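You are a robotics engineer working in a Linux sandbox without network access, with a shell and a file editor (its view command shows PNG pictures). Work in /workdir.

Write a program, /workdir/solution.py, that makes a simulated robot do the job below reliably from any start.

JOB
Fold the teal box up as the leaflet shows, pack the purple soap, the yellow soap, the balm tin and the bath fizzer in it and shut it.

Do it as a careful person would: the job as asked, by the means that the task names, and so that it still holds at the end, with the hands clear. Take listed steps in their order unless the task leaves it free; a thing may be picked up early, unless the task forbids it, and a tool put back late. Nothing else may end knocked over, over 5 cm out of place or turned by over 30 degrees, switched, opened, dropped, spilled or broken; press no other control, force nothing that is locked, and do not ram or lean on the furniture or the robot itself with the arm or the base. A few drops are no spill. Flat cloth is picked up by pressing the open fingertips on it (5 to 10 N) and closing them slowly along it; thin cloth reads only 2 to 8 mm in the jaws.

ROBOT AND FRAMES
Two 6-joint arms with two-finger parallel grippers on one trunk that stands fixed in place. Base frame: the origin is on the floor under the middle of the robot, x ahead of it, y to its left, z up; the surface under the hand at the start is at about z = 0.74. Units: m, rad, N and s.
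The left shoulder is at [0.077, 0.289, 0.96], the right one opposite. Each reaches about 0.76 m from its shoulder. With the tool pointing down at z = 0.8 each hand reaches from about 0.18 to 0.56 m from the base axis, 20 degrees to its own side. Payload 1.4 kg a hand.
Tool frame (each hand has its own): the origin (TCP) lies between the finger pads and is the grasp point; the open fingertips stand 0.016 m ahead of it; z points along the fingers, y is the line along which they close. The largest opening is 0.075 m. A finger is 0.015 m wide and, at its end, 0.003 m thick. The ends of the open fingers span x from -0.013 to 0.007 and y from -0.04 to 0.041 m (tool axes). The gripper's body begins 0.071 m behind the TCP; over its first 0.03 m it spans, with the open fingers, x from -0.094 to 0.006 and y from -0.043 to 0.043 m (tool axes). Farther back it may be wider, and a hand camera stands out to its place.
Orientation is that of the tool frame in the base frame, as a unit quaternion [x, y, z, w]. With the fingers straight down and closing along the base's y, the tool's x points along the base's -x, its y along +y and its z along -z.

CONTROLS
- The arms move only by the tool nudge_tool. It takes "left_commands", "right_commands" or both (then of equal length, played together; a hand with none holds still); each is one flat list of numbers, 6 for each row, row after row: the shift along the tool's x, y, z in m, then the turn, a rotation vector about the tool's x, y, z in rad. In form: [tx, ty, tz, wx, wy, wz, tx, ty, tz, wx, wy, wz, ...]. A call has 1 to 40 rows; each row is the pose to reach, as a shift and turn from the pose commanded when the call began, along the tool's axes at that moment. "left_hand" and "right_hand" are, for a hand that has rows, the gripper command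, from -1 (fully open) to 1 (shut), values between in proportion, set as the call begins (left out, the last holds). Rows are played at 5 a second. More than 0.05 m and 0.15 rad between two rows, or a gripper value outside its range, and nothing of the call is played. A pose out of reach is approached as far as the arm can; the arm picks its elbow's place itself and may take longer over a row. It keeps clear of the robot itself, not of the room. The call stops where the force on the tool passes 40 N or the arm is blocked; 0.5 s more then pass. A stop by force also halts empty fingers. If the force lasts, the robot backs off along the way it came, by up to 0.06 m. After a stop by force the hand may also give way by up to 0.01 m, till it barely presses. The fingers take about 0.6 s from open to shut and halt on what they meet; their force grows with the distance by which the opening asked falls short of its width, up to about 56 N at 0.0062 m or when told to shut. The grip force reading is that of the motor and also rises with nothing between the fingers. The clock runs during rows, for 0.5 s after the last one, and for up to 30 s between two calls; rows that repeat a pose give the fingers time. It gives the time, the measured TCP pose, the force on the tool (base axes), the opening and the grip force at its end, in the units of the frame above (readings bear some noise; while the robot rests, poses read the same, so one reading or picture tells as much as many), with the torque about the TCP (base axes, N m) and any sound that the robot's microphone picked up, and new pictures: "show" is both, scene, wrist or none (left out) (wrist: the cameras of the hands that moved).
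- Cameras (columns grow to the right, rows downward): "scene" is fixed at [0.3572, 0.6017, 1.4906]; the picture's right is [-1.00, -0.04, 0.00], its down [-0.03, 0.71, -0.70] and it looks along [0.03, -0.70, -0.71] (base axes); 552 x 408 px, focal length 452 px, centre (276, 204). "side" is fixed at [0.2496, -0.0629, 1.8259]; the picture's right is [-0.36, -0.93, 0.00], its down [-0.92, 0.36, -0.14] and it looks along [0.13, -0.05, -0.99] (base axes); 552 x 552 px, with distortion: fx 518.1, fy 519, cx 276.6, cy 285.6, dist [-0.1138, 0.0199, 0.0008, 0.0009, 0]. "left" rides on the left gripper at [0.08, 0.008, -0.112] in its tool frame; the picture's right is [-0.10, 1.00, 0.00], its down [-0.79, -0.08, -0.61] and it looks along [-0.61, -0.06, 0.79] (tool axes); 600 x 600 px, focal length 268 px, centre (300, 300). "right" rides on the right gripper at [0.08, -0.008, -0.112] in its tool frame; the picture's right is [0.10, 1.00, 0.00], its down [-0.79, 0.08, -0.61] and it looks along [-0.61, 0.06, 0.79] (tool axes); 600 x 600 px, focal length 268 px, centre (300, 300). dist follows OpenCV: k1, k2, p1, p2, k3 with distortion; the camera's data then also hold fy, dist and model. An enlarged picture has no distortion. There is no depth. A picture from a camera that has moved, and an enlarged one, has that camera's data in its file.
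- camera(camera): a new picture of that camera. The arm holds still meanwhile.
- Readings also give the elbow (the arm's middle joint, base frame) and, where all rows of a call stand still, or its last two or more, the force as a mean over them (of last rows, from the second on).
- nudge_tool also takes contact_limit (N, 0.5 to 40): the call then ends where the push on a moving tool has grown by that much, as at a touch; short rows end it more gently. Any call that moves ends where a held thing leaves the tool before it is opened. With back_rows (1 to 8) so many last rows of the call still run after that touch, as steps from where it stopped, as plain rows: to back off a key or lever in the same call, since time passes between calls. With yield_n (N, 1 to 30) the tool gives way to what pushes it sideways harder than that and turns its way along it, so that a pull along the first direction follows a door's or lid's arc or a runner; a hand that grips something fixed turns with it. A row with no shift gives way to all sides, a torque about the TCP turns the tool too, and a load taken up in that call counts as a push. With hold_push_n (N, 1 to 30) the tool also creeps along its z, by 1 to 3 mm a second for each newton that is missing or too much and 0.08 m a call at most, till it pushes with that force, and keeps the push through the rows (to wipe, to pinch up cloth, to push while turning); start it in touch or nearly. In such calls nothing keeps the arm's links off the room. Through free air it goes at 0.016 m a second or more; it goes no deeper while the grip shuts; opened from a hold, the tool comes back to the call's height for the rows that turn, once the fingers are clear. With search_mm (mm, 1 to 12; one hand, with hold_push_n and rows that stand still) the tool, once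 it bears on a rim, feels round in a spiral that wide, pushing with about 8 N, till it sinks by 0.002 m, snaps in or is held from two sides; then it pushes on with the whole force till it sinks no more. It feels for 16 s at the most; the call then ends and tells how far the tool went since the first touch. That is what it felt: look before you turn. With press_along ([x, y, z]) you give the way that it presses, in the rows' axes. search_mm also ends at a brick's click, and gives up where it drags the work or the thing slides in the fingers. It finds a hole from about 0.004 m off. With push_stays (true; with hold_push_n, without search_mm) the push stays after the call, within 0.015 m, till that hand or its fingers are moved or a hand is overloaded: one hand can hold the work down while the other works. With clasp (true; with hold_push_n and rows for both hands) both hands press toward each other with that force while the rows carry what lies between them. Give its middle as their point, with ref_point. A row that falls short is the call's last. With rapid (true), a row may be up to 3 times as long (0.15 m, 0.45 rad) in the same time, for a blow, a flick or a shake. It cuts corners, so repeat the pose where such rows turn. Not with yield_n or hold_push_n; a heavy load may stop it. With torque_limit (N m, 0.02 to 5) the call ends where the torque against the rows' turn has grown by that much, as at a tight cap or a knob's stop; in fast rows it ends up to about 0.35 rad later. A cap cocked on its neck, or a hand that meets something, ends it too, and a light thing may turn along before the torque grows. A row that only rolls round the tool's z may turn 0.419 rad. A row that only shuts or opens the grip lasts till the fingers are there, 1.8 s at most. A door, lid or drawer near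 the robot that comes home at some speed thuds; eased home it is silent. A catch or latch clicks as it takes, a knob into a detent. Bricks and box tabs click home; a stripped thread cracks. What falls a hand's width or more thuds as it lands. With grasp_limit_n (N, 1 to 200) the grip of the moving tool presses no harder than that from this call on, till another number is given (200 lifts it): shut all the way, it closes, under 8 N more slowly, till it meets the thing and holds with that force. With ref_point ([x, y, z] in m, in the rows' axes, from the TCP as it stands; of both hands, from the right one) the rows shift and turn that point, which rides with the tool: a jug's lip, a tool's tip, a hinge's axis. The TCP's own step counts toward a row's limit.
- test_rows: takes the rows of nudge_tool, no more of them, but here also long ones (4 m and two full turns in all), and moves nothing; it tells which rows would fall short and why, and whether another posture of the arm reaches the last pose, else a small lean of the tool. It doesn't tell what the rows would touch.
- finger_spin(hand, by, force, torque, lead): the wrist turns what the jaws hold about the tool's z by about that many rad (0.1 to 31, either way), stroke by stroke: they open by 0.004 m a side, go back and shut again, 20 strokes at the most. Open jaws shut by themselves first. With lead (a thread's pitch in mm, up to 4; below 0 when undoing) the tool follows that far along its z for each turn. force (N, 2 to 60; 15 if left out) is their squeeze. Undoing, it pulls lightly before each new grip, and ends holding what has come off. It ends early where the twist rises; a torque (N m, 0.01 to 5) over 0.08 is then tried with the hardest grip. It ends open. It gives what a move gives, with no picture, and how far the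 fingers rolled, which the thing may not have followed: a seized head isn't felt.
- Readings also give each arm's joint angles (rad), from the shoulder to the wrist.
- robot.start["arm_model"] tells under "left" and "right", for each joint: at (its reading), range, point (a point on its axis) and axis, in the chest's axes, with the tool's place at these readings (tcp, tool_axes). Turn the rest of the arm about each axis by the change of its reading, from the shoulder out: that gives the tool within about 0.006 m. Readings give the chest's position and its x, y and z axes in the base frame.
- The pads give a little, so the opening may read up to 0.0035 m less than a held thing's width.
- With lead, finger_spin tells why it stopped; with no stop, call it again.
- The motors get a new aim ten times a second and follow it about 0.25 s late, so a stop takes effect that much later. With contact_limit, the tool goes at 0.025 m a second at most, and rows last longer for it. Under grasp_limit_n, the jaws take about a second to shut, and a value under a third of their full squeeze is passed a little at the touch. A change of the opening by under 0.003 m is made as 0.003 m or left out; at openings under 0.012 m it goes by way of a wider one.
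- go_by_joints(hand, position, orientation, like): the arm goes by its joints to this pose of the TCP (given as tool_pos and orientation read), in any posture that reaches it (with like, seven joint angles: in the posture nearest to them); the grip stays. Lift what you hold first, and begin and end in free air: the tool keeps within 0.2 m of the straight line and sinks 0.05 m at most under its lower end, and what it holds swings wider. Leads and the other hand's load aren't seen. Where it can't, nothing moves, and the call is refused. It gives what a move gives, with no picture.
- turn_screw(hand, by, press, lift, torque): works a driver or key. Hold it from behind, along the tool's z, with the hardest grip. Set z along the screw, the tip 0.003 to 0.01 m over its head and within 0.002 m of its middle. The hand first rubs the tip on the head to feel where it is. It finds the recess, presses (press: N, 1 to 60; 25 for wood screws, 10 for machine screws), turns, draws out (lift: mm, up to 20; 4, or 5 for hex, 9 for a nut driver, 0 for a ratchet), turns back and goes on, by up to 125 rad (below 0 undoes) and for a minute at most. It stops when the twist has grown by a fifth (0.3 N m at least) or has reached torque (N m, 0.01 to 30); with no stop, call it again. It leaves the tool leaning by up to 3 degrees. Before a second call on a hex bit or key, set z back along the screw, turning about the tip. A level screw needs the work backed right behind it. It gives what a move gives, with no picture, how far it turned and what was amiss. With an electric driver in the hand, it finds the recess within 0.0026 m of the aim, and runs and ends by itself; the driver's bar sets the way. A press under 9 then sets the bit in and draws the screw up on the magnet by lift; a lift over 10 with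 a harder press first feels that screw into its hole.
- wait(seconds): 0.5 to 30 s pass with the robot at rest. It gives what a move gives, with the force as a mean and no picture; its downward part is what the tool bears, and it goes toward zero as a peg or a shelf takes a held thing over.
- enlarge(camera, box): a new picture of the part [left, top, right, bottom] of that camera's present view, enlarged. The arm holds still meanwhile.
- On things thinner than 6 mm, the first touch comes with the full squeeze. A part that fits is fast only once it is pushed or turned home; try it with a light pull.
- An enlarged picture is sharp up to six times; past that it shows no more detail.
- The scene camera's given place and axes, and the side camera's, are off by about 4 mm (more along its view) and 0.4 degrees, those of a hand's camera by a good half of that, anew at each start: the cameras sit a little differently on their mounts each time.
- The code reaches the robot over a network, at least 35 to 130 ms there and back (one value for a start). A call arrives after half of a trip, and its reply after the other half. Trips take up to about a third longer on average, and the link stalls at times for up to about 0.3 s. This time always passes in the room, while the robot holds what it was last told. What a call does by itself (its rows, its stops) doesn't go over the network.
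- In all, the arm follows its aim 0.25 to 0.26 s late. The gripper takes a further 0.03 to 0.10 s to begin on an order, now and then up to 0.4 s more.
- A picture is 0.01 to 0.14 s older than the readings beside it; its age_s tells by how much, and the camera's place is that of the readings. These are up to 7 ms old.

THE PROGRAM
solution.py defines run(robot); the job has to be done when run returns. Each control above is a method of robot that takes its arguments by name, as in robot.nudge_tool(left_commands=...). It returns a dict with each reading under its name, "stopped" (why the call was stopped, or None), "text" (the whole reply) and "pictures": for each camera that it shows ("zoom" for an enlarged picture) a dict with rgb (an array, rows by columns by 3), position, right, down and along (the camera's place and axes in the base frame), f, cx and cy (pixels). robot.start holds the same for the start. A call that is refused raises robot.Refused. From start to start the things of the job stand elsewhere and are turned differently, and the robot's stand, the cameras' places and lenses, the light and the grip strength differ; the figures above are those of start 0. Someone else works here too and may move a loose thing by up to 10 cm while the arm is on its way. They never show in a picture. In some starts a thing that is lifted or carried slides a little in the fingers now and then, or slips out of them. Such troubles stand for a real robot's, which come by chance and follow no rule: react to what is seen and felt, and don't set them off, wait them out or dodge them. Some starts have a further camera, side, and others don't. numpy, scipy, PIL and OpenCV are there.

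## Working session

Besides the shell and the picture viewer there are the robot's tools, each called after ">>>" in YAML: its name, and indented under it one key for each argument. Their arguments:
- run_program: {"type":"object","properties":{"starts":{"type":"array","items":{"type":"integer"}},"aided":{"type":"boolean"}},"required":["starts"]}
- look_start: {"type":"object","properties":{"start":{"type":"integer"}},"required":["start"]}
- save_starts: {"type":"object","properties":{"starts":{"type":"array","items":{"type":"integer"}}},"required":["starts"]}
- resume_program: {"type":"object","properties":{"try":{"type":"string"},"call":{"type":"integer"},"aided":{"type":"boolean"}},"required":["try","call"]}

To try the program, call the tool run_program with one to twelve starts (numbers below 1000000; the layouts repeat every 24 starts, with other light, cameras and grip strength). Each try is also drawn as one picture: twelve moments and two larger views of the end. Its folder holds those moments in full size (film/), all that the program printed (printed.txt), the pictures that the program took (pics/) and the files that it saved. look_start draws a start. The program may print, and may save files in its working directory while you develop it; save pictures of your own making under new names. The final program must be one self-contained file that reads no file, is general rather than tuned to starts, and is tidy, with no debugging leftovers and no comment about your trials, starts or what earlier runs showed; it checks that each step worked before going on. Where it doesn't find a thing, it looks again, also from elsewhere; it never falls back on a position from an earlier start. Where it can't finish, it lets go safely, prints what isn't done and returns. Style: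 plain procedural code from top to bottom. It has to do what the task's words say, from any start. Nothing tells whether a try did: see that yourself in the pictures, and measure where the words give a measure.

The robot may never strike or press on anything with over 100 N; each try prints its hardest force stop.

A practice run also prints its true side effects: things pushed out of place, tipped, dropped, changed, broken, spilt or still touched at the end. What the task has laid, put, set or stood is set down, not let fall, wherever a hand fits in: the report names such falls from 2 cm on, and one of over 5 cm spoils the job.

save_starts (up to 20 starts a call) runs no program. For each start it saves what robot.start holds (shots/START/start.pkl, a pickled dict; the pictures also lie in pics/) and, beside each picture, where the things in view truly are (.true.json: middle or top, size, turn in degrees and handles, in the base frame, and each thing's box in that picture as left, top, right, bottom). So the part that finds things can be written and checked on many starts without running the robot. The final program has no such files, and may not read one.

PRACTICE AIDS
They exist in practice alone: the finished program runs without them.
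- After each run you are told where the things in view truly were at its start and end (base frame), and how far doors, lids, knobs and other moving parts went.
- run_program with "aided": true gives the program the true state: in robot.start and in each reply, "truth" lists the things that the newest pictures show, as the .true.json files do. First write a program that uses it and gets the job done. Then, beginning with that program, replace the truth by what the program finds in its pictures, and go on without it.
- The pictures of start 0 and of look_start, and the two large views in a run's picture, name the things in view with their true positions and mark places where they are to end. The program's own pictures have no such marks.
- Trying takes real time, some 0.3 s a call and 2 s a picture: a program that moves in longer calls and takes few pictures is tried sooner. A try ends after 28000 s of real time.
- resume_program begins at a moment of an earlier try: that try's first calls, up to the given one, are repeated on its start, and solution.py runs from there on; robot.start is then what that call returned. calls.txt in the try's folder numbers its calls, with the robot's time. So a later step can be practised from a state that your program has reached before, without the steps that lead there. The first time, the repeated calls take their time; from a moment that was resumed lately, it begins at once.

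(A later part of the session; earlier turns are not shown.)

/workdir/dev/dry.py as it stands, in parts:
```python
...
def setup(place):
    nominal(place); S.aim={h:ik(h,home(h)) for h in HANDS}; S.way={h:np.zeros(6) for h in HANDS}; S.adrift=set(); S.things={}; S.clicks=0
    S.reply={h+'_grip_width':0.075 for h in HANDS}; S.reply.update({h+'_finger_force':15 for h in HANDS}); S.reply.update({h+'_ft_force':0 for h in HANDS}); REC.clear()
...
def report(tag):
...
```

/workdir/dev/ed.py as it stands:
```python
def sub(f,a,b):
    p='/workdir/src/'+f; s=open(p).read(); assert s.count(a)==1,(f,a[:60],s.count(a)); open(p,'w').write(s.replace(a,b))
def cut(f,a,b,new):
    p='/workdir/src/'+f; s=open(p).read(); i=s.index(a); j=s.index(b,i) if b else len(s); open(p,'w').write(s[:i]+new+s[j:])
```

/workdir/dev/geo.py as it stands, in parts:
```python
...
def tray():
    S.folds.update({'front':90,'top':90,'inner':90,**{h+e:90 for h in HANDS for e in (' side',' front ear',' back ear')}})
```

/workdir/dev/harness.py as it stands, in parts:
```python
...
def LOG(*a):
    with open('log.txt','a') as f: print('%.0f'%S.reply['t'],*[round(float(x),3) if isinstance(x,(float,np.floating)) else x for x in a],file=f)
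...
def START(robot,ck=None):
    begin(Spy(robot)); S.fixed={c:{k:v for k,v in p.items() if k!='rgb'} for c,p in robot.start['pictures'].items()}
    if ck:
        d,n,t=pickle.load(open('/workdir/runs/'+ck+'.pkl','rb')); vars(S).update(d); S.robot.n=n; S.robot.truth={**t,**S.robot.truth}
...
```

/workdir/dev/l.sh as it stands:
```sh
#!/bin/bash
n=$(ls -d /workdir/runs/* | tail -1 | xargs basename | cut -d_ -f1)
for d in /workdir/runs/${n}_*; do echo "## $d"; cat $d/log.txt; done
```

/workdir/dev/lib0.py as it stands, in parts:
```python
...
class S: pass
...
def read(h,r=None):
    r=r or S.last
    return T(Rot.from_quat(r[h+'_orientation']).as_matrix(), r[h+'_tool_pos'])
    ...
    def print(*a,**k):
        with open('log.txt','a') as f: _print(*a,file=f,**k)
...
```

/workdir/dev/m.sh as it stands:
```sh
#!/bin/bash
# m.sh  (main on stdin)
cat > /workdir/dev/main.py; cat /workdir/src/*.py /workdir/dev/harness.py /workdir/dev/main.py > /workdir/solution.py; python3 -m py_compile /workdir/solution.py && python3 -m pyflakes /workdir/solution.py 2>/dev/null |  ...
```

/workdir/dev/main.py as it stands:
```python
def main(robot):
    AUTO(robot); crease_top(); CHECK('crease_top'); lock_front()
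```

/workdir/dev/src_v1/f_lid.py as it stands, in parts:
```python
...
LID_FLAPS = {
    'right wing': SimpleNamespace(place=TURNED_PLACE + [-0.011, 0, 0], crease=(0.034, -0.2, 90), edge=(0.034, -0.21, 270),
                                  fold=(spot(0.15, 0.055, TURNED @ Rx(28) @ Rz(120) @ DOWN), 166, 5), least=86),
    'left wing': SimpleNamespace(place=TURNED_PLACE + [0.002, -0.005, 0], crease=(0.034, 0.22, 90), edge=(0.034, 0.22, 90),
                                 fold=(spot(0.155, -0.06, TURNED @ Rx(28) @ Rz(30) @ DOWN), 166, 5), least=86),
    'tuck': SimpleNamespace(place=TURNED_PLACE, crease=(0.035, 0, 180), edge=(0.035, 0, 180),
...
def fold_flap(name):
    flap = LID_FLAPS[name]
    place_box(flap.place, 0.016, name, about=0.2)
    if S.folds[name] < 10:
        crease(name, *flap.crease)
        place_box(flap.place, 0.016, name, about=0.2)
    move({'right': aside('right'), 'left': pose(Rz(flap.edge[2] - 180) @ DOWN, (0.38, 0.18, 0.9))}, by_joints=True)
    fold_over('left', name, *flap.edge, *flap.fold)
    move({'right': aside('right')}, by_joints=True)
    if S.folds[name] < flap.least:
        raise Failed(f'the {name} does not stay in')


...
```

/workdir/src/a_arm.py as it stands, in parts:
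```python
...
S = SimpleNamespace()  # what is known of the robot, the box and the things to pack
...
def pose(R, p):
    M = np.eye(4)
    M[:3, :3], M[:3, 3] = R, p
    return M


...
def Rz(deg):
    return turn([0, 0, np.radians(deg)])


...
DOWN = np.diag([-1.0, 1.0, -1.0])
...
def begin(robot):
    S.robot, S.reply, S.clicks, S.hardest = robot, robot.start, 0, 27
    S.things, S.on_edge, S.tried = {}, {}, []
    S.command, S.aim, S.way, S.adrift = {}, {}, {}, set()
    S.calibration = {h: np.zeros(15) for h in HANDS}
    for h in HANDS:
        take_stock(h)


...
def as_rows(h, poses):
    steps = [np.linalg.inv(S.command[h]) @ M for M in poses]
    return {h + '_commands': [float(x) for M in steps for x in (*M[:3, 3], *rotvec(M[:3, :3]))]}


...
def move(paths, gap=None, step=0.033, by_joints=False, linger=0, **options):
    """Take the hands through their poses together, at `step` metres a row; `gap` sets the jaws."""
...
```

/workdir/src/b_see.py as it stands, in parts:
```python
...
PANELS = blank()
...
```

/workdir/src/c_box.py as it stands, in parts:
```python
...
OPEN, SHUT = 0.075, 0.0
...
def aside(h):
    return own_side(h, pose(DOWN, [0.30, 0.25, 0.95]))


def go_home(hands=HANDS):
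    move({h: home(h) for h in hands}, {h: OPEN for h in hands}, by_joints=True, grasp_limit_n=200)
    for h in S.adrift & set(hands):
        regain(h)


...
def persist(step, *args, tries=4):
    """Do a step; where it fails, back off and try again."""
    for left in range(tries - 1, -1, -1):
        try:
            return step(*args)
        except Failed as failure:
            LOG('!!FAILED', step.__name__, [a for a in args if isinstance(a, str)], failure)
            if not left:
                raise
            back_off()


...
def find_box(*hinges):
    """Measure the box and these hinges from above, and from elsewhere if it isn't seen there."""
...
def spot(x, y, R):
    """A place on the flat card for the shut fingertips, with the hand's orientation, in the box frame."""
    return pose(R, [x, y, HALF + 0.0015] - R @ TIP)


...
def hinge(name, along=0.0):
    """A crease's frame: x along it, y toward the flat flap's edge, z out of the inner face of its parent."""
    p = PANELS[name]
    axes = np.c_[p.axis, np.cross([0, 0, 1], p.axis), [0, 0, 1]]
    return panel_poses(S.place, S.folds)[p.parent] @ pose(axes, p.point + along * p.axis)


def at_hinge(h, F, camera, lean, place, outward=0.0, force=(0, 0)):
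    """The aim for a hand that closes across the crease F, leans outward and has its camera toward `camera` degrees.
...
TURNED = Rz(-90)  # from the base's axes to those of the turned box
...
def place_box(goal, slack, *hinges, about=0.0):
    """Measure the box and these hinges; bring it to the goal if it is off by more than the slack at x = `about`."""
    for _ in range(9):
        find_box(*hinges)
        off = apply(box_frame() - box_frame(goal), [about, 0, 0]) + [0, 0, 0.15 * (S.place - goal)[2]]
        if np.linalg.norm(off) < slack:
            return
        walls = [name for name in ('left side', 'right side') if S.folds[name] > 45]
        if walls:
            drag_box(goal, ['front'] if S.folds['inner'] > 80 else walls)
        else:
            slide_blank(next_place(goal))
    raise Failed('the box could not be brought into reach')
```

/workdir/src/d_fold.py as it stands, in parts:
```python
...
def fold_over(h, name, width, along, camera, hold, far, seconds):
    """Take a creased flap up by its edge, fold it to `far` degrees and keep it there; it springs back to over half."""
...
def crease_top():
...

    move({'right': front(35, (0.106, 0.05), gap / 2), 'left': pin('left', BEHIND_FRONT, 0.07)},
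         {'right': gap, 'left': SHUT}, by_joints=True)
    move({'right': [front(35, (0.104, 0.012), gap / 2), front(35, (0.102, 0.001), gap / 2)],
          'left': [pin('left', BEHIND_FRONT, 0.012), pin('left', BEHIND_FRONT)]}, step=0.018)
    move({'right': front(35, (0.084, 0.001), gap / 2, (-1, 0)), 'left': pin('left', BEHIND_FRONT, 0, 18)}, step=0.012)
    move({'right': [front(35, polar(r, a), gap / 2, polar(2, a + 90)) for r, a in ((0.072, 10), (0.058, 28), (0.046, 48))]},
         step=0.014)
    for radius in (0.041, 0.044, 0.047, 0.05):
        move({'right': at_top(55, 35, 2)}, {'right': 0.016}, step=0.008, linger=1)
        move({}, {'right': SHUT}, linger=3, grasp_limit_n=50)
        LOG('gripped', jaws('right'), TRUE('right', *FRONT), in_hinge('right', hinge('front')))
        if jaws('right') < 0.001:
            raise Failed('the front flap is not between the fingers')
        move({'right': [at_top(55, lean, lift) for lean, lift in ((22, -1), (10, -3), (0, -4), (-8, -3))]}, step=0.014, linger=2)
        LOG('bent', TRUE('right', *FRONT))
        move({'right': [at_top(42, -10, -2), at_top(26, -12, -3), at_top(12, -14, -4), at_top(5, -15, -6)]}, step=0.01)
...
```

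>>> resume_program:
  try: "127_start23"
  call: 259
  aided: true

```text
start 23: the program ran to its end; ended at 530 s after 96 calls; force stops 0; side effects: none; picture: runs/138_start23/film.png
truly, at the start (base frame, m): teal box middle [0.401, 0.146, 0.741], turned -91.0 degrees; purple soap middle [0.282, 0.376, 0.751], turned 52.0 degrees; teal box inside top [0.402, 0.146, 0.743], turned -91.0 degrees; yellow soap middle [0.435, -0.123, 0.751], turned 0.0 degrees; balm tin middle [0.382, 0.371, 0.75], turned -11.0 degrees; bath fizzer middle [0.299, -0.161, 0.752], turned -36.0 degrees; teal box left front ear middle [0.302, 0.261, 0.741], turned to -0.0 degrees (shut 90.0, open 0.0); teal box right front ear middle [0.299, 0.035, 0.741], turned to -0.0 degrees (shut 90.0, open 0.0); teal box left side middle [0.402, 0.26, 0.741], turned to 0.0 degrees (shut 90.0, open 0.0); teal box front wall middle [0.302, 0.148, 0.741], turned to -0.0 degrees (shut 90.0, open 0.0); teal box wall top middle [0.278, 0.148, 0.741], turned to -0.0 degrees (shut 90.0, open 0.0); teal box inner wall middle [0.253, 0.148, 0.741], turned to 0.0 degrees (shut 90.0, open 0.0); teal box right side middle [0.399, 0.033, 0.741], turned to 0.0 degrees (shut 90.0, open 0.0); teal box left back ear middle [0.5, 0.258, 0.741], turned to 0.0 degrees (shut 90.0, open 0.0); teal box back wall middle [0.499, 0.145, 0.741], turned to -0.0 degrees (shut 90.0, open 0.0); teal box right back ear middle [0.497, 0.032, 0.741], turned to 0.0 degrees (shut 90.0, open 0.0)
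truly, at the end (base frame, m): teal box middle [0.383, -0.051, 0.742], turned 3.0 degrees; purple soap middle [0.289, 0.441, 0.751], turned 2.0 degrees; teal box inside top [0.383, -0.05, 0.743], turned 3.0 degrees; yellow soap middle [0.405, -0.357, 0.751], turned 3.0 degrees; balm tin middle [0.385, 0.447, 0.75], turned 0.0 degrees; bath fizzer middle [0.309, -0.363, 0.752], turned -85.0 degrees; teal box wall top middle [0.387, -0.125, 0.785], turned to 89.3 degrees (shut 90.0, open 0.0); teal box left front ear middle [0.323, -0.128, 0.763], turned to 89.5 degrees (shut 90.0, open 0.0); teal box front wall middle [0.388, -0.128, 0.763], turned to 89.3 degrees (shut 90.0, open 0.0); teal box inner wall middle [0.387, -0.121, 0.763], turned to 89.7 degrees (shut 90.0, open 0.0); teal box left side middle [0.291, -0.057, 0.763], turned to 89.0 degrees (shut 90.0, open 0.0); teal box left lid wing middle [0.269, 0.136, 0.742], turned to 0.3 degrees (shut 90.0, open 0.0); teal box lid middle [0.372, 0.14, 0.741], turned to -0.0 degrees (shut 90.0, open 0.0); teal box left back ear middle [0.311, 0.02, 0.763], turned to 85.9 degrees (shut 90.0, open 0.0); teal box right front ear middle [0.452, -0.121, 0.763], turned to 89.5 degrees (shut 90.0, open 0.0); teal box lid flap middle [0.367, 0.228, 0.742], turned to 0.0 degrees (shut 90.0, open 0.0)
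truly, parts that move: teal box left front ear turns from 90 (shut) to 0 (open) degrees: -0 at the start, -0 to 104.9 on the way, 89.5 at the end; teal box right front ear turns from 90 (shut) to 0 (open) degrees: -0 at the start, -0 to 106 on the way, 89.5 at the end; teal box left side turns from 90 (shut) to 0 (open) degrees: 0 at the start, 0 to 91.8 on the way, 89 at the end; teal box front wall turns from 90 (shut) to 0 (open) degrees: -0 at the start, -0 to 92.1 on the way, 89.3 at the end; teal box wall top turns from 90 (shut) to 0 (open) degrees: -0 at the start, -5.6 to 98.1 on the way, 89.3 at the end; teal box inner wall turns from 90 (shut) to 0 (open) degrees: 0 at the start, -1 to 109.3 on the way, 89.7 at the end; teal box right side turns from 90 (shut) to 0 (open) degrees: 0 at the start, 0 to 91.8 on the way, 89 at the end; teal box left back ear turns from 90 (shut) to 0 (open) degrees: 0 at the start, 0 to 85.9 on the way, 85.9 at the end
```

```bash
cd /workdir; dev/l.sh | cut -c1-150
```

```text
## /workdir/runs/138_start23
394 ## from [(np.float64(0.0003741657386774234), '127_start23/ck_crease_front'), (np.float64(0.032449036965678954), '127_start15/ck_crease_top'), (np.
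395 found [ 0.3759 -0.0551  1.5891] {'front': 7, 'top': 10}
406 gripped 0.003 fw=54.5 wt=1.0 iw=0.6 [0.023  0.0313]
411 bent fw=83.5 wt=11.7 iw=0.6
413 lowered fw=86.3 wt=12.6 iw=0.6 [0.0079 0.0315]
423 gripped 0.003 fw=59.0 wt=-4.7 iw=-0.9 [0.0215 0.0338]
428 bent fw=84.9 wt=10.1 iw=-0.4
430 lowered fw=86.5 wt=12.1 iw=-0.3 [0.0083 0.0312]
440 gripped 0.003 fw=60.3 wt=-5.6 iw=-1.0 [0.0224 0.0357]
446 bent fw=80.8 wt=13.5 iw=0.7
447 lowered fw=16.2 wt=90.4 iw=-0.5 [0.0438 0.008 ]
452 bent fw=16.1 wt=90.6 iw=-0.7
462 found [ 0.3758 -0.0548  1.593 ] {'front': 28, 'top': 56}
462 top fw=30.0 lbe=85.9 lfe=87.5 ls=79.6 rfe=85.1 wt=50.0 [[0.382, -0.049, 0.742], 3.0, 0]
462 == checkpoint crease_top call 302
464 found [ 0.3757 -0.0546  1.5927] {'front': 27, 'top': 48, 'inner': 10}
472 up 0.05 fw=84.7 wt=51.2 iw=0.9 ls=79.6 rs=78.5 lfe=90.0 rfe=91.2 [0.0038 0.0459] [-0.2  2.5  0.4]
475 over 0.05 fw=92.1 wt=53.5 iw=4.6 ls=80.5 rs=79.9 lfe=101.2 rfe=102.4 [-0.0194  0.0533] [ 0.2  4.8 -3.5]
479 flat 0.05 fw=91.4 wt=71.5 iw=8.9 ls=84.7 rs=84.5 lfe=104.9 rfe=106.0 [-0.0212  0.0429] [  1.3   1.  -12.3]
481 eased 0.05 fw=91.3 wt=73.1 iw=4.8 ls=84.9 rs=84.6 lfe=104.6 rfe=105.6 [-0.0241  0.0471] [ 0.2  2.2 -2.6]
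484 bent 0.05 fw=91.2 wt=91.4 iw=10.7 ls=91.8 rs=91.8 lfe=103.6 rfe=103.9 [-0.0239  0.0335] [  1.4  -0.1 -15.1]
487 eased 0.05 fw=90.3 wt=74.0 iw=4.6 ls=87.2 rs=86.5 lfe=94.2 rfe=96.7 [-0.0295  0.049 ] [ 0.4  1.3 -1.6]
490 bent 0.05 fw=90.0 wt=98.1 iw=43.0 ls=90.4 rs=91.5 lfe=91.8 rfe=92.2 [-0.0266  0.0132] [-0.  -2.  -4.6]
494 down 0.05 fw=89.0 wt=97.4 iw=42.3 ls=90.3 rs=90.8 lfe=89.5 rfe=89.5 [-0.0323 -0.0032] [ 0.8 -3.7 -6.6]
498 pinched 0.009 fw=90.1 wt=70.9 iw=109.3 ls=88.2 rs=88.2 lfe=89.6 rfe=89.6 [-0.0063  0.0019] [-0.3  0.7  0.1]
500 !! heard: click, click
503 ('seat', 14.5) 0.009 fw=90.0 wt=79.9 iw=100.6 ls=88.6 rs=88.6 lfe=89.6 rfe=89.6 [-0.0054 -0.0061] [  1.2   0.7 -17.5]
515 pressed 0.0 fw=89.4 wt=84.6 iw=94.4 ls=88.8 rs=88.8 lfe=89.5 rfe=89.5 [-0.0009  0.0368] [  2.    0.7 -21. ]
522 pressed 0.0 fw=89.4 wt=88.9 iw=90.2 ls=89.0 rs=89.0 lfe=89.5 rfe=89.5 [-0.0028  0.0363] [  1.8   0.7 -20.7]
529 found [ 0.3707 -0.0576  1.5875] {'front': 89}
```

```bash
cd /workdir; cat > /tmp/e.py <<'EOF'
exec(open('/workdir/dev/ed.py').read())
sub('d_fold.py',"(0.041, 0.044, 0.047, 0.05)","(0.042, 0.0455, 0.048, 0.0505)")
EOF
python3 /tmp/e.py; cat > /tmp/d.py <<'EOF'
exec(open('/workdir/dev/dry.py').read())
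def look(*a): pass
S.hardest=27
for name in ('left wing','right wing'):
  f=LID_FLAPS[name]
  for dx in (-0.016,-0.008,0,0.008,0.016,0.024,0.03):
    setup(f.place+[dx,0,0]); tray(); S.folds[name]=15
    move({'right': aside('right'), 'left': pose(Rz(f.edge[2] - 180) @ DOWN, (0.38, 0.18, 0.9))}, by_joints=True)
    try: fold_over('left',name,*f.edge,*f.fold)
    except Failed as e: print(e)
    report(f'{name} {f.place[0]+dx:.3f}')
EOF
python3 /tmp/d.py; grep -n "" src/d_fold.py | sed -n 45,50p | cut -c1-150; grep -c "" src/a_arm.py src/b_see.py src/bb_things.py src/c_box.py; ls runs/125_start15; cat runs/125_start15/printed.txt; cat runs/128*/log.txt | head -20 | cut -c1-250
```

```text
left wing 0.361              reach   17 <module>:8           arms   52 fold_over:1006       body   23 fold_over:984        leaf   82 fold_over:983       
left wing 0.369              reach   17 <module>:8           arms   52 fold_over:1006       body   31 fold_over:984        leaf   79 fold_over:983       
left wing 0.377              reach   17 <module>:8           arms   51 fold_over:1006       body   39 fold_over:984        leaf   76 fold_over:983       
left wing 0.385              reach   17 <module>:8           arms   51 fold_over:1006       body   47 fold_over:984        leaf   72 fold_over:983       
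left wing 0.393              reach   11 fold_over:983        arms   51 fold_over:1006       body   55 fold_over:984        leaf   69 fold_over:983       
left wing 0.401              reach   -1 fold_over:983        arms   50 fold_over:1006       body   63 fold_over:984        leaf   63 fold_over:983       
left wing 0.407              reach   -9 fold_over:983        arms   50 fold_over:1006       body   68 fold_over:984        leaf   60 fold_over:983       
right wing 0.348             reach   11 fold_over:983        arms   78 fold_over:983        body   70 fold_over:1012       leaf  139 fold_over:983       
right wing 0.356             reach    9 fold_over:983        arms   80 fold_over:983        body   78 fold_over:1012       leaf  138 fold_over:983       
right wing 0.364             reach    7 fold_over:983        arms   83 fold_over:983        body   86 fold_over:1012       leaf  136 fold_over:983       
right wing 0.372             reach    4 fold_over:983        arms   80 fold_over:983        body   94 fold_over:1012       leaf  135 fold_over:983       
right wing 0.380             reach    1 fold_over:983        arms   76 fold_over:983        body  102 fold_over:1012       leaf  133 fold_over:983       
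right wing 0.388             reach   -3 fold_over:983        arms   73 fold_over:983        body  110 fold_over:1012       leaf  131 fold_over:983       
right wing 0.394             reach   -7 fold_over:983        arms   70 fold_over:983        body  116 fold_over:1012       leaf  130 fold_over:983       
45:
46:    def on_edge(angle):
47:        """The fingertip rises with the edge, so that their friction helps it along and doesn't jam it."""
48:        y, z = polar(width, angle)
49:        return finger(y - 0.004, min(z - top + level, height), (-6, np.interp(angle, [15, 35, 55, 75], [0, 2, 2, 1])))
50:
src/a_arm.py:282
src/b_see.py:325
src/bb_things.py:92
src/c_box.py:233
calls.txt
film
film.png
pics
printed.txt
solution.py
Stopped because a move was cut short. Not done: shutting the box.
625 ["left hand out of reach, approached as far as the arm can: row 12 (row 12: the arm would meet the robot's body; short by 0.004 m and 0.0 rad)"] [[-0.1128  0.9721  0.2055  0.2365]
 [ 0.9925  0.1201 -0.0231  0.1545]
 [-0.0471  0.2014 -0.9784  0.8206]
 [ 0.      0.      0.      1.    ]] 0.0
625 now lbe=85.0 ls=89.2 lw=16.7 rbe=84.8 rfe=89.5 rs=89.2 rw=100.8 wt=90.7 [[0.368, -0.061, 0.741], 2.0, 0]
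```

```bash
cd /workdir; dev/m.sh <<'EOF'
def main(robot):
    START(robot); go_home(); move({'right': aside('right')}, by_joints=True)
    S.folds = {n: 0.0 for n in PANELS}
    def limit(make):
        lo, hi = 0.28, 0.42
        for _ in range(8):
            S.place = np.array([(lo + hi) / 2, -0.06, np.pi / 2])
            ok = 'fall short' not in robot.test_rows(**as_rows('left', [make()]))['text']
            lo, hi = (lo, S.place[0]) if ok else (S.place[0], hi)
        return round(hi, 3)
    for gap in (0.026, OPEN):
        move({'left': pose(Rz(-90) @ DOWN, [0.36, 0.18, 0.85])}, {'left': gap}, linger=3, by_joints=True)
        for lean in (14, 7, 0):
            LOG(gap, lean, *[limit(lambda: at_hinge('left', hinge('left wing', 0.22), 90, lean, (0.044, z), 0.013)) for z in (0, 0.015, 0.03, 0.045, 0.06)])
    LOG('crease', *[limit(lambda: at_hinge('left', hinge('left wing', 0.22), 90, 2, (-0.034, z), -0.0395)) for z in (0, 0.015, 0.03, 0.045, 0.06)])
EOF
```

```text
(no output)
```

>>> run_program:
  starts: [0]
  aided: true

```text
start 0: the program ran to its end; ended at 28 s after 284 calls; force stops 0; side effects: none; picture: runs/139_start0/film.png
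truly, at the start (base frame, m): teal box middle [0.394, 0.01, 0.741], turned -111.0 degrees; purple soap middle [0.426, 0.179, 0.751], turned 137.0 degrees; teal box inside top [0.396, 0.009, 0.743], turned -111.0 degrees; yellow soap middle [0.253, -0.265, 0.751], turned -175.0 degrees; balm tin middle [0.245, 0.231, 0.75], turned 130.0 degrees; bath fizzer middle [0.486, -0.266, 0.752], turned 159.0 degrees; teal box left front ear middle [0.34, 0.151, 0.741], turned to -0.0 degrees (shut 90.0, open 0.0); teal box wall top middle [0.279, 0.054, 0.741], turned to -0.0 degrees (shut 90.0, open 0.0); teal box front wall middle [0.302, 0.045, 0.741], turned to -0.0 degrees (shut 90.0, open 0.0); teal box inner wall middle [0.256, 0.062, 0.741], turned to 0.0 degrees (shut 90.0, open 0.0); teal box left side middle [0.434, 0.116, 0.741], turned to 0.0 degrees (shut 90.0, open 0.0); teal box right side middle [0.354, -0.096, 0.741], turned to 0.0 degrees (shut 90.0, open 0.0); teal box right front ear middle [0.26, -0.06, 0.741], turned to -0.0 degrees (shut 90.0, open 0.0); teal box right back ear middle [0.445, -0.13, 0.741], turned to 0.0 degrees (shut 90.0, open 0.0); teal box left back ear middle [0.525, 0.081, 0.741], turned to 0.0 degrees (shut 90.0, open 0.0); teal box back wall middle [0.486, -0.025, 0.741], turned to -0.0 degrees (shut 90.0, open 0.0)
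truly, at the end (base frame, m): teal box middle [0.394, 0.01, 0.741], turned -111.0 degrees; purple soap middle [0.426, 0.179, 0.751], turned 137.0 degrees; teal box inside top [0.396, 0.009, 0.743], turned -111.0 degrees; yellow soap middle [0.253, -0.265, 0.751], turned -175.0 degrees; balm tin middle [0.245, 0.231, 0.75], turned 130.0 degrees; bath fizzer middle [0.486, -0.266, 0.752], turned 159.0 degrees; teal box left front ear middle [0.34, 0.151, 0.741], turned to -0.0 degrees (shut 90.0, open 0.0); teal box left side middle [0.434, 0.116, 0.741], turned to 0.0 degrees (shut 90.0, open 0.0); teal box front wall middle [0.302, 0.045, 0.741], turned to -0.0 degrees (shut 90.0, open 0.0); teal box wall top middle [0.279, 0.054, 0.741], turned to -0.0 degrees (shut 90.0, open 0.0); teal box inner wall middle [0.256, 0.062, 0.741], turned to 0.0 degrees (shut 90.0, open 0.0); teal box left back ear middle [0.525, 0.081, 0.741], turned to 0.0 degrees (shut 90.0, open 0.0); teal box back wall middle [0.486, -0.025, 0.741], turned to -0.0 degrees (shut 90.0, open 0.0); teal box right side middle [0.354, -0.096, 0.741], turned to 0.0 degrees (shut 90.0, open 0.0); teal box right back ear middle [0.445, -0.13, 0.741], turned to 0.0 degrees (shut 90.0, open 0.0); teal box right front ear middle [0.26, -0.06, 0.741], turned to -0.0 degrees (shut 90.0, open 0.0)
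truly, parts that move: teal box left front ear turns from 90 (shut) to 0 (open) degrees: -0 at the start, -0 to -0 on the way, -0 at the end; teal box wall top turns from 90 (shut) to 0 (open) degrees: -0 at the start, -0 to -0 on the way, -0 at the end; teal box front wall turns from 90 (shut) to 0 (open) degrees: -0 at the start, -0 to -0 on the way, -0 at the end; teal box inner wall turns from 90 (shut) to 0 (open) degrees: 0 at the start, 0 to 0 on the way, 0 at the end; teal box left side turns from 90 (shut) to 0 (open) degrees: 0 at the start, 0 to 0 on the way, 0 at the end; teal box right side turns from 90 (shut) to 0 (open) degrees: 0 at the start, 0 to 0 on the way, 0 at the end; teal box right front ear turns from 90 (shut) to 0 (open) degrees: -0 at the start, -0 to -0 on the way, -0 at the end; teal box right back ear turns from 90 (shut) to 0 (open) degrees: 0 at the start, 0 to 0 on the way, 0 at the end
```

```bash
cd /workdir; dev/l.sh | cut -c1-150
```

```text
## /workdir/runs/139_start0
7 0.026 14 0.347 0.347 0.345 0.337 0.33
7 0.026 7 0.336 0.336 0.334 0.328 0.321
7 0.026 0 0.324 0.324 0.322 0.319 0.313
17 0.075 14 0.362 0.362 0.36 0.36 0.357
17 0.075 7 0.354 0.353 0.352 0.351 0.345
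17 0.075 0 0.344 0.344 0.343 0.343 0.337
17 crease 0.321 0.321 0.32 0.319 0.314
```

```bash
cd /workdir; cat > /tmp/e.py <<'EOF'
exec(open('/workdir/dev/ed.py').read())
sub('f_lid.py',"""    move({'right': aside('right'), 'left': pose(Rz(flap.edge[2] - 180) @ DOWN, (0.38, 0.18, 0.9))}, by_joints=True)""",
"""    move({'right': aside('right'), 'left': pose(Rz(flap.edge[2] - 180) @ DOWN, (0.38, 0.18, 0.9))}, {'left': 0.026}, by_joints=True)""")
sub('f_lid.py',"TURNED_PLACE + [0.002, -0.005, 0]","TURNED_PLACE + [0.006, -0.005, 0]")
sub('f_lid.py',"spot(0.155, -0.06, TURNED","spot(0.155, -0.053, TURNED")
sub('c_box.py','''    for left in range(tries - 1, -1, -1):
        try:
            return step(*args)
        except Failed as failure:
            LOG('!!FAILED', step.__name__, [a for a in args if isinstance(a, str)], failure)
            if not left:
''','''    for failures in range(tries):
        S.failures = failures
        try:
            return step(*args)
        except Failed as failure:
            LOG('!!FAILED', step.__name__, [a for a in args if isinstance(a, str)], failure)
            if failures == tries - 1:
''')
sub('c_box.py',"    for _ in range(9):\n        find_box(*hinges)","    for allowed in [slack / 2 if S.failures > 1 else slack] + [slack] * 8:\n        find_box(*hinges)")
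sub('c_box.py',"if np.linalg.norm(off) < slack:","if np.linalg.norm(off) < allowed:")
sub('a_arm.py',"S.robot, S.reply, S.clicks, S.hardest = robot, robot.start, 0, 27","S.robot, S.reply = robot, robot.start\n    S.clicks, S.failures, S.hardest = 0, 0, 27")
EOF
python3 /tmp/e.py; sed -i 's/if not left/if failures/g' dev/final.py; dev/full.sh; python3 dev/final.py /tmp/f.py; python3 dev/flakes.py /tmp/f.py
cat > dev/f.sh <<'EOF'
#!/bin/bash
/workdir/dev/l.sh | grep "##\|!!\| end \|DONE\|Failed:\|Error" | grep -v "LOOK True\|heard: click" | sed 's|/workdir/runs/||' | cut -c1-${1:-170}
EOF
chmod +x dev/f.sh
```

```text
1607 lines; longest 139
undefined {}
```

>>> run_program:
  starts: [36,37,38,39,40,41,42,43,44,45,46,47]
  aided: true

```text
start 36: the program ran to its end; ended at 207 s after 163 calls; force stops 0; side effects: none; picture: runs/140_start36/film.png
truly, at the start (base frame, m): teal box middle [0.4, -0.106, 0.741], turned -92.0 degrees; purple soap middle [0.371, 0.138, 0.751], turned -145.0 degrees; teal box inside top [0.401, -0.106, 0.743], turned -92.0 degrees; yellow soap middle [0.506, -0.304, 0.751], turned 7.0 degrees; balm tin middle [0.455, 0.1, 0.75], turned 163.0 degrees; bath fizzer middle [0.246, -0.308, 0.752], turned 136.0 degrees; teal box right front ear middle [0.296, -0.215, 0.741], turned to -0.0 degrees (shut 90.0, open 0.0); teal box right side middle [0.396, -0.219, 0.741], turned to 0.0 degrees (shut 90.0, open 0.0); teal box front wall middle [0.301, -0.102, 0.741], turned to -0.0 degrees (shut 90.0, open 0.0); teal box wall top middle [0.277, -0.102, 0.741], turned to -0.0 degrees (shut 90.0, open 0.0); teal box inner wall middle [0.252, -0.101, 0.741], turned to 0.0 degrees (shut 90.0, open 0.0); teal box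 left front ear middle [0.303, 0.011, 0.741], turned to -0.0 degrees (shut 90.0, open 0.0); teal box right back ear middle [0.494, -0.221, 0.741], turned to 0.0 degrees (shut 90.0, open 0.0); teal box left side middle [0.403, 0.008, 0.741], turned to 0.0 degrees (shut 90.0, open 0.0); teal box back wall middle [0.498, -0.109, 0.741], turned to -0.0 degrees (shut 90.0, open 0.0); teal box right lid wing middle [0.59, -0.215, 0.741], turned to 0.0 degrees (shut 90.0, open 0.0)
truly, at the end (base frame, m): teal box middle [0.396, 0.018, 0.742], turned -97.0 degrees; purple soap middle [0.334, 0.44, 0.751], turned -150.0 degrees; teal box inside top [0.398, 0.018, 0.743], turned -97.0 degrees; yellow soap middle [0.341, -0.459, 0.751], turned -30.0 degrees; balm tin middle [0.429, 0.44, 0.75], turned -137.0 degrees; bath fizzer middle [0.338, -0.357, 0.752], turned -165.0 degrees; teal box left side middle [0.41, 0.131, 0.742], turned to 0.0 degrees (shut 90.0, open 0.0); teal box left back ear middle [0.507, 0.119, 0.742], turned to 0.1 degrees (shut 90.0, open 0.0); teal box left front ear middle [0.31, 0.142, 0.742], turned to 0.0 degrees (shut 90.0, open 0.0); teal box front wall middle [0.298, 0.03, 0.742], turned to 0.0 degrees (shut 90.0, open 0.0); teal box back wall middle [0.494, 0.006, 0.742], turned to 0.0 degrees (shut 90.0, open 0.0); teal box wall top middle [0.274, 0.033, 0.742], turned to -0.0 degrees (shut 90.0, open 0.0); teal box inner wall middle [0.25, 0.036, 0.742], turned to -0.0 degrees (shut 90.0, open 0.0); teal box left lid wing middle [0.601, 0.097, 0.742], turned to 0.0 degrees (shut 90.0, open 0.0); teal box lid middle [0.586, -0.005, 0.741], turned to -0.0 degrees (shut 90.0, open 0.0); teal box right side middle [0.382, -0.094, 0.742],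 turned to 0.0 degrees (shut 90.0, open 0.0)
truly, parts that move: teal box right front ear turns from 90 (shut) to 0 (open) degrees: -0 at the start, -0 to -0 on the way, 0 at the end; teal box right side turns from 90 (shut) to 0 (open) degrees: 0 at the start, 0 to 0 on the way, 0 at the end; teal box front wall turns from 90 (shut) to 0 (open) degrees: -0 at the start, -0 to -0 on the way, 0 at the end; teal box wall top turns from 90 (shut) to 0 (open) degrees: -0 at the start, -0 to -0 on the way, -0 at the end; teal box inner wall turns from 90 (shut) to 0 (open) degrees: 0 at the start, 0 to 0 on the way, -0 at the end; teal box left front ear turns from 90 (shut) to 0 (open) degrees: -0 at the start, -0 to -0 on the way, 0 at the end; teal box right back ear turns from 90 (shut) to 0 (open) degrees: 0 at the start, 0 to 0.1 on the way, 0.1 at the end; teal box left side turns from 90 (shut) to 0 (open) degrees: 0 at the start, 0 to 0 on the way, 0 at the end

start 37: the program ran to its end; ended at 980 s after 680 calls; force stops 0; side effects: none; picture: runs/140_start37/film.png
truly, at the start (base frame, m): teal box middle [0.436, -0.09, 0.741], turned -87.0 degrees; purple soap middle [0.436, 0.165, 0.751], turned -26.0 degrees; teal box inside top [0.438, -0.09, 0.743], turned -87.0 degrees; yellow soap middle [0.437, -0.319, 0.751], turned 88.0 degrees; balm tin middle [0.674, 0.156, 0.75], turned 65.0 degrees; bath fizzer middle [0.377, -0.403, 0.752], turned -91.0 degrees; teal box right front ear middle [0.341, -0.208, 0.741], turned to -0.0 degrees (shut 90.0, open 0.0); teal box right side middle [0.441, -0.204, 0.741], turned to 0.0 degrees (shut 90.0, open 0.0); teal box inner wall middle [0.288, -0.097, 0.741], turned to 0.0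 degrees (shut 90.0, open 0.0); teal box wall top middle [0.313, -0.096, 0.741], turned to -0.0 degrees (shut 90.0, open 0.0); teal box front wall middle [0.338, -0.095, 0.741], turned to -0.0 degrees (shut 90.0, open 0.0); teal box right back ear middle [0.539, -0.199, 0.741], turned to 0.0 degrees (shut 90.0, open 0.0); teal box left front ear middle [0.33, 0.018, 0.741], turned to -0.0 degrees (shut 90.0, open 0.0); teal box back wall middle [0.534, -0.086, 0.741], turned to -0.0 degrees (shut 90.0, open 0.0); teal box left side middle [0.431, 0.023, 0.741], turned to 0.0 degrees (shut 90.0, open 0.0); teal box right lid wing middle [0.634, -0.185, 0.741], turned to 0.0 degrees (shut 90.0, open 0.0)
truly, at the end (base frame, m): teal box middle [0.373, -0.081, 0.741], turned -1.0 degrees; teal box inside top [0.373, -0.079, 0.743], turned -1.0 degrees; yellow soap middle [0.408, -0.101, 0.754], turned 179.0 degrees; balm tin middle [0.417, -0.047, 0.753], turned 97.0 degrees; bath fizzer middle [0.332, -0.102, 0.755], turned -57.0 degrees; teal box wall top middle [0.372, -0.154, 0.785], turned to 90.1 degrees (shut 90.0, open 0.0); teal box left front ear middle [0.307, -0.153, 0.763], turned to 89.5 degrees (shut 90.0, open 0.0); teal box left lid wing middle [0.289, -0.076, 0.767], turned to 101.1 degrees (shut 90.0, open 0.0); teal box lid middle [0.373, -0.075, 0.783], turned to 92.7 degrees (shut 90.0, open 0.0); teal box left side middle [0.281, -0.079, 0.763], turned to 89.2 degrees (shut 90.0, open 0.0); teal box lid flap middle [0.372, -0.147, 0.764], turned to 87.2 degrees (shut 90.0, open 0.0); teal box inner wall middle [0.372, -0.151, 0.763], turned to 89.0 degrees (shut 90.0, open 0.0); teal box front wall middle [0.372, -0.158, 0.763], turned to 89.3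 degrees (shut 90.0, open 0.0); teal box left back ear middle [0.307, -0.006, 0.763], turned to 89.4 degrees (shut 90.0, open 0.0); teal box right front ear middle [0.437, -0.155, 0.763], turned to 89.5 degrees (shut 90.0, open 0.0); teal box back wall middle [0.374, -0.004, 0.763], turned to 88.5 degrees (shut 90.0, open 0.0)
truly, parts that move: teal box right front ear turns from 90 (shut) to 0 (open) degrees: -0 at the start, -2.7 to 155 on the way, 89.5 at the end; teal box right side turns from 90 (shut) to 0 (open) degrees: 0 at the start, 0 to 135.7 on the way, 89.2 at the end; teal box inner wall turns from 90 (shut) to 0 (open) degrees: 0 at the start, 0 to 110.2 on the way, 89 at the end; teal box wall top turns from 90 (shut) to 0 (open) degrees: -0 at the start, -0 to 99.1 on the way, 90.1 at the end; teal box front wall turns from 90 (shut) to 0 (open) degrees: -0 at the start, -0 to 90 on the way, 89.3 at the end; teal box right back ear turns from 90 (shut) to 0 (open) degrees: 0 at the start, -2.7 to 150.2 on the way, 89.4 at the end; teal box left front ear turns from 90 (shut) to 0 (open) degrees: -0 at the start, -2.9 to 142.9 on the way, 89.5 at the end; teal box back wall turns from 90 (shut) to 0 (open) degrees: -0 at the start, -1.1 to 90.6 on the way, 88.5 at the end

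start 38: the program ran to its end; ended at 977 s after 678 calls; force stops 0; side effects: none; picture: runs/140_start38/film.png
truly, at the start (base frame, m): teal box middle [0.529, 0.013, 0.741], turned 72.0 degrees; purple soap middle [0.451, 0.296, 0.751], turned -144.0 degrees; teal box inside top [0.527, 0.014, 0.743], turned 72.0 degrees; yellow soap middle [0.291, -0.194, 0.751], turned 176.0 degrees; balm tin middle [0.581, 0.203, 0.75], turned -158.0 degrees; bath fizzer middle [0.497, -0.196, 0.752], turned 80.0 degrees; teal box right lid wing middle [0.377, 0.173, 0.741], turned to 0.0 degrees (shut 90.0, open 0.0); teal box left lid wing middle [0.312, -0.024, 0.741], turned to 0.0 degrees (shut 90.0, open 0.0); teal box left back ear middle [0.401, -0.063, 0.741], turned to 0.0 degrees (shut 90.0, open 0.0); teal box lid flap middle [0.263, 0.101, 0.741], turned to 0.0 degrees (shut 90.0, open 0.0); teal box lid middle [0.348, 0.074, 0.741], turned to 0.0 degrees (shut 90.0, open 0.0); teal box right back ear middle [0.472, 0.151, 0.741], turned to 0.0 degrees (shut 90.0, open 0.0); teal box back wall middle [0.436, 0.044, 0.741], turned to -0.0 degrees (shut 90.0, open 0.0); teal box left side middle [0.493, -0.094, 0.741], turned to 0.0 degrees (shut 90.0, open 0.0); teal box right side middle [0.565, 0.121, 0.741], turned to 0.0 degrees (shut 90.0, open 0.0); teal box left front ear middle [0.589, -0.126, 0.741], turned to -0.0 degrees (shut 90.0, open 0.0)
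truly, at the end (base frame, m): teal box middle [0.366, -0.077, 0.741], turned -1.0 degrees; teal box inside top [0.366, -0.076, 0.743], turned -1.0 degrees; yellow soap middle [0.4, -0.098, 0.754], turned 179.0 degrees; balm tin middle [0.404, -0.043, 0.753], turned -135.0 degrees; teal box wall top middle [0.364, -0.151, 0.785], turned to 89.1 degrees (shut 90.0, open 0.0); teal box left front ear middle [0.3, -0.149, 0.763], turned to 89.5 degrees (shut 90.0, open 0.0); teal box left lid wing middle [0.282, -0.071, 0.767], turned to 98.9 degrees (shut 90.0, open 0.0); teal box lid middle [0.366, -0.07, 0.784], turned to 93.6 degrees (shut 90.0, open 0.0); teal box left side middle [0.274, -0.075, 0.763], turned to 89.2 degrees (shut 90.0, open 0.0); teal box lid flap middle [0.365, -0.143, 0.765], turned to 86.0 degrees (shut 90.0, open 0.0); teal box inner wall middle [0.364, -0.147, 0.763], turned to 90.0 degrees (shut 90.0, open 0.0); teal box front wall middle [0.364, -0.154, 0.763], turned to 89.3 degrees (shut 90.0, open 0.0); teal box left back ear middle [0.301, -0.002, 0.763], turned to 89.3 degrees (shut 90.0, open 0.0); teal box right front ear middle [0.429, -0.152, 0.763], turned to 89.5 degrees (shut 90.0, open 0.0); teal box back wall middle [0.368, 0.0, 0.763], turned to 87.2 degrees (shut 90.0, open 0.0); teal box right lid wing middle [0.45, -0.075, 0.767], turned to 100.8 degrees (shut 90.0, open 0.0)
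truly, parts that move: teal box right lid wing turns from 90 (shut) to 0 (open) degrees: 0 at the start, 0 to 172 on the way, 100.8 at the end; teal box left lid wing turns from 90 (shut) to 0 (open) degrees: 0 at the start, 0 to 169.1 on the way, 98.9 at the end; teal box left back ear turns from 90 (shut) to 0 (open) degrees: 0 at the start, -2.9 to 148.2 on the way, 89.3 at the end; teal box lid flap turns from 90 (shut) to 0 (open) degrees: 0 at the start, 0 to 122.9 on the way, 86 at the end; teal box lid turns from 90 (shut) to 0 (open) degrees: 0 at the start, -0.7 to 93.6 on the way, 93.6 at the end; teal box right back ear turns from 90 (shut) to 0 (open) degrees: 0 at the start, -3.6 to 150.8 on the way, 89.3 at the end; teal box back wall turns from 90 (shut) to 0 (open) degrees: -0 at the start, -1.1 to 90.7 on the way, 87.2 at the end; teal box left side turns from 90 (shut) to 0 (open) degrees: 0 at the start, 0 to 135.8 on the way, 89.2 at the end

start 39: the program ran to its end; ended at 901 s after 668 calls; force stops 0; side effects: none; picture: runs/140_start39/film.png
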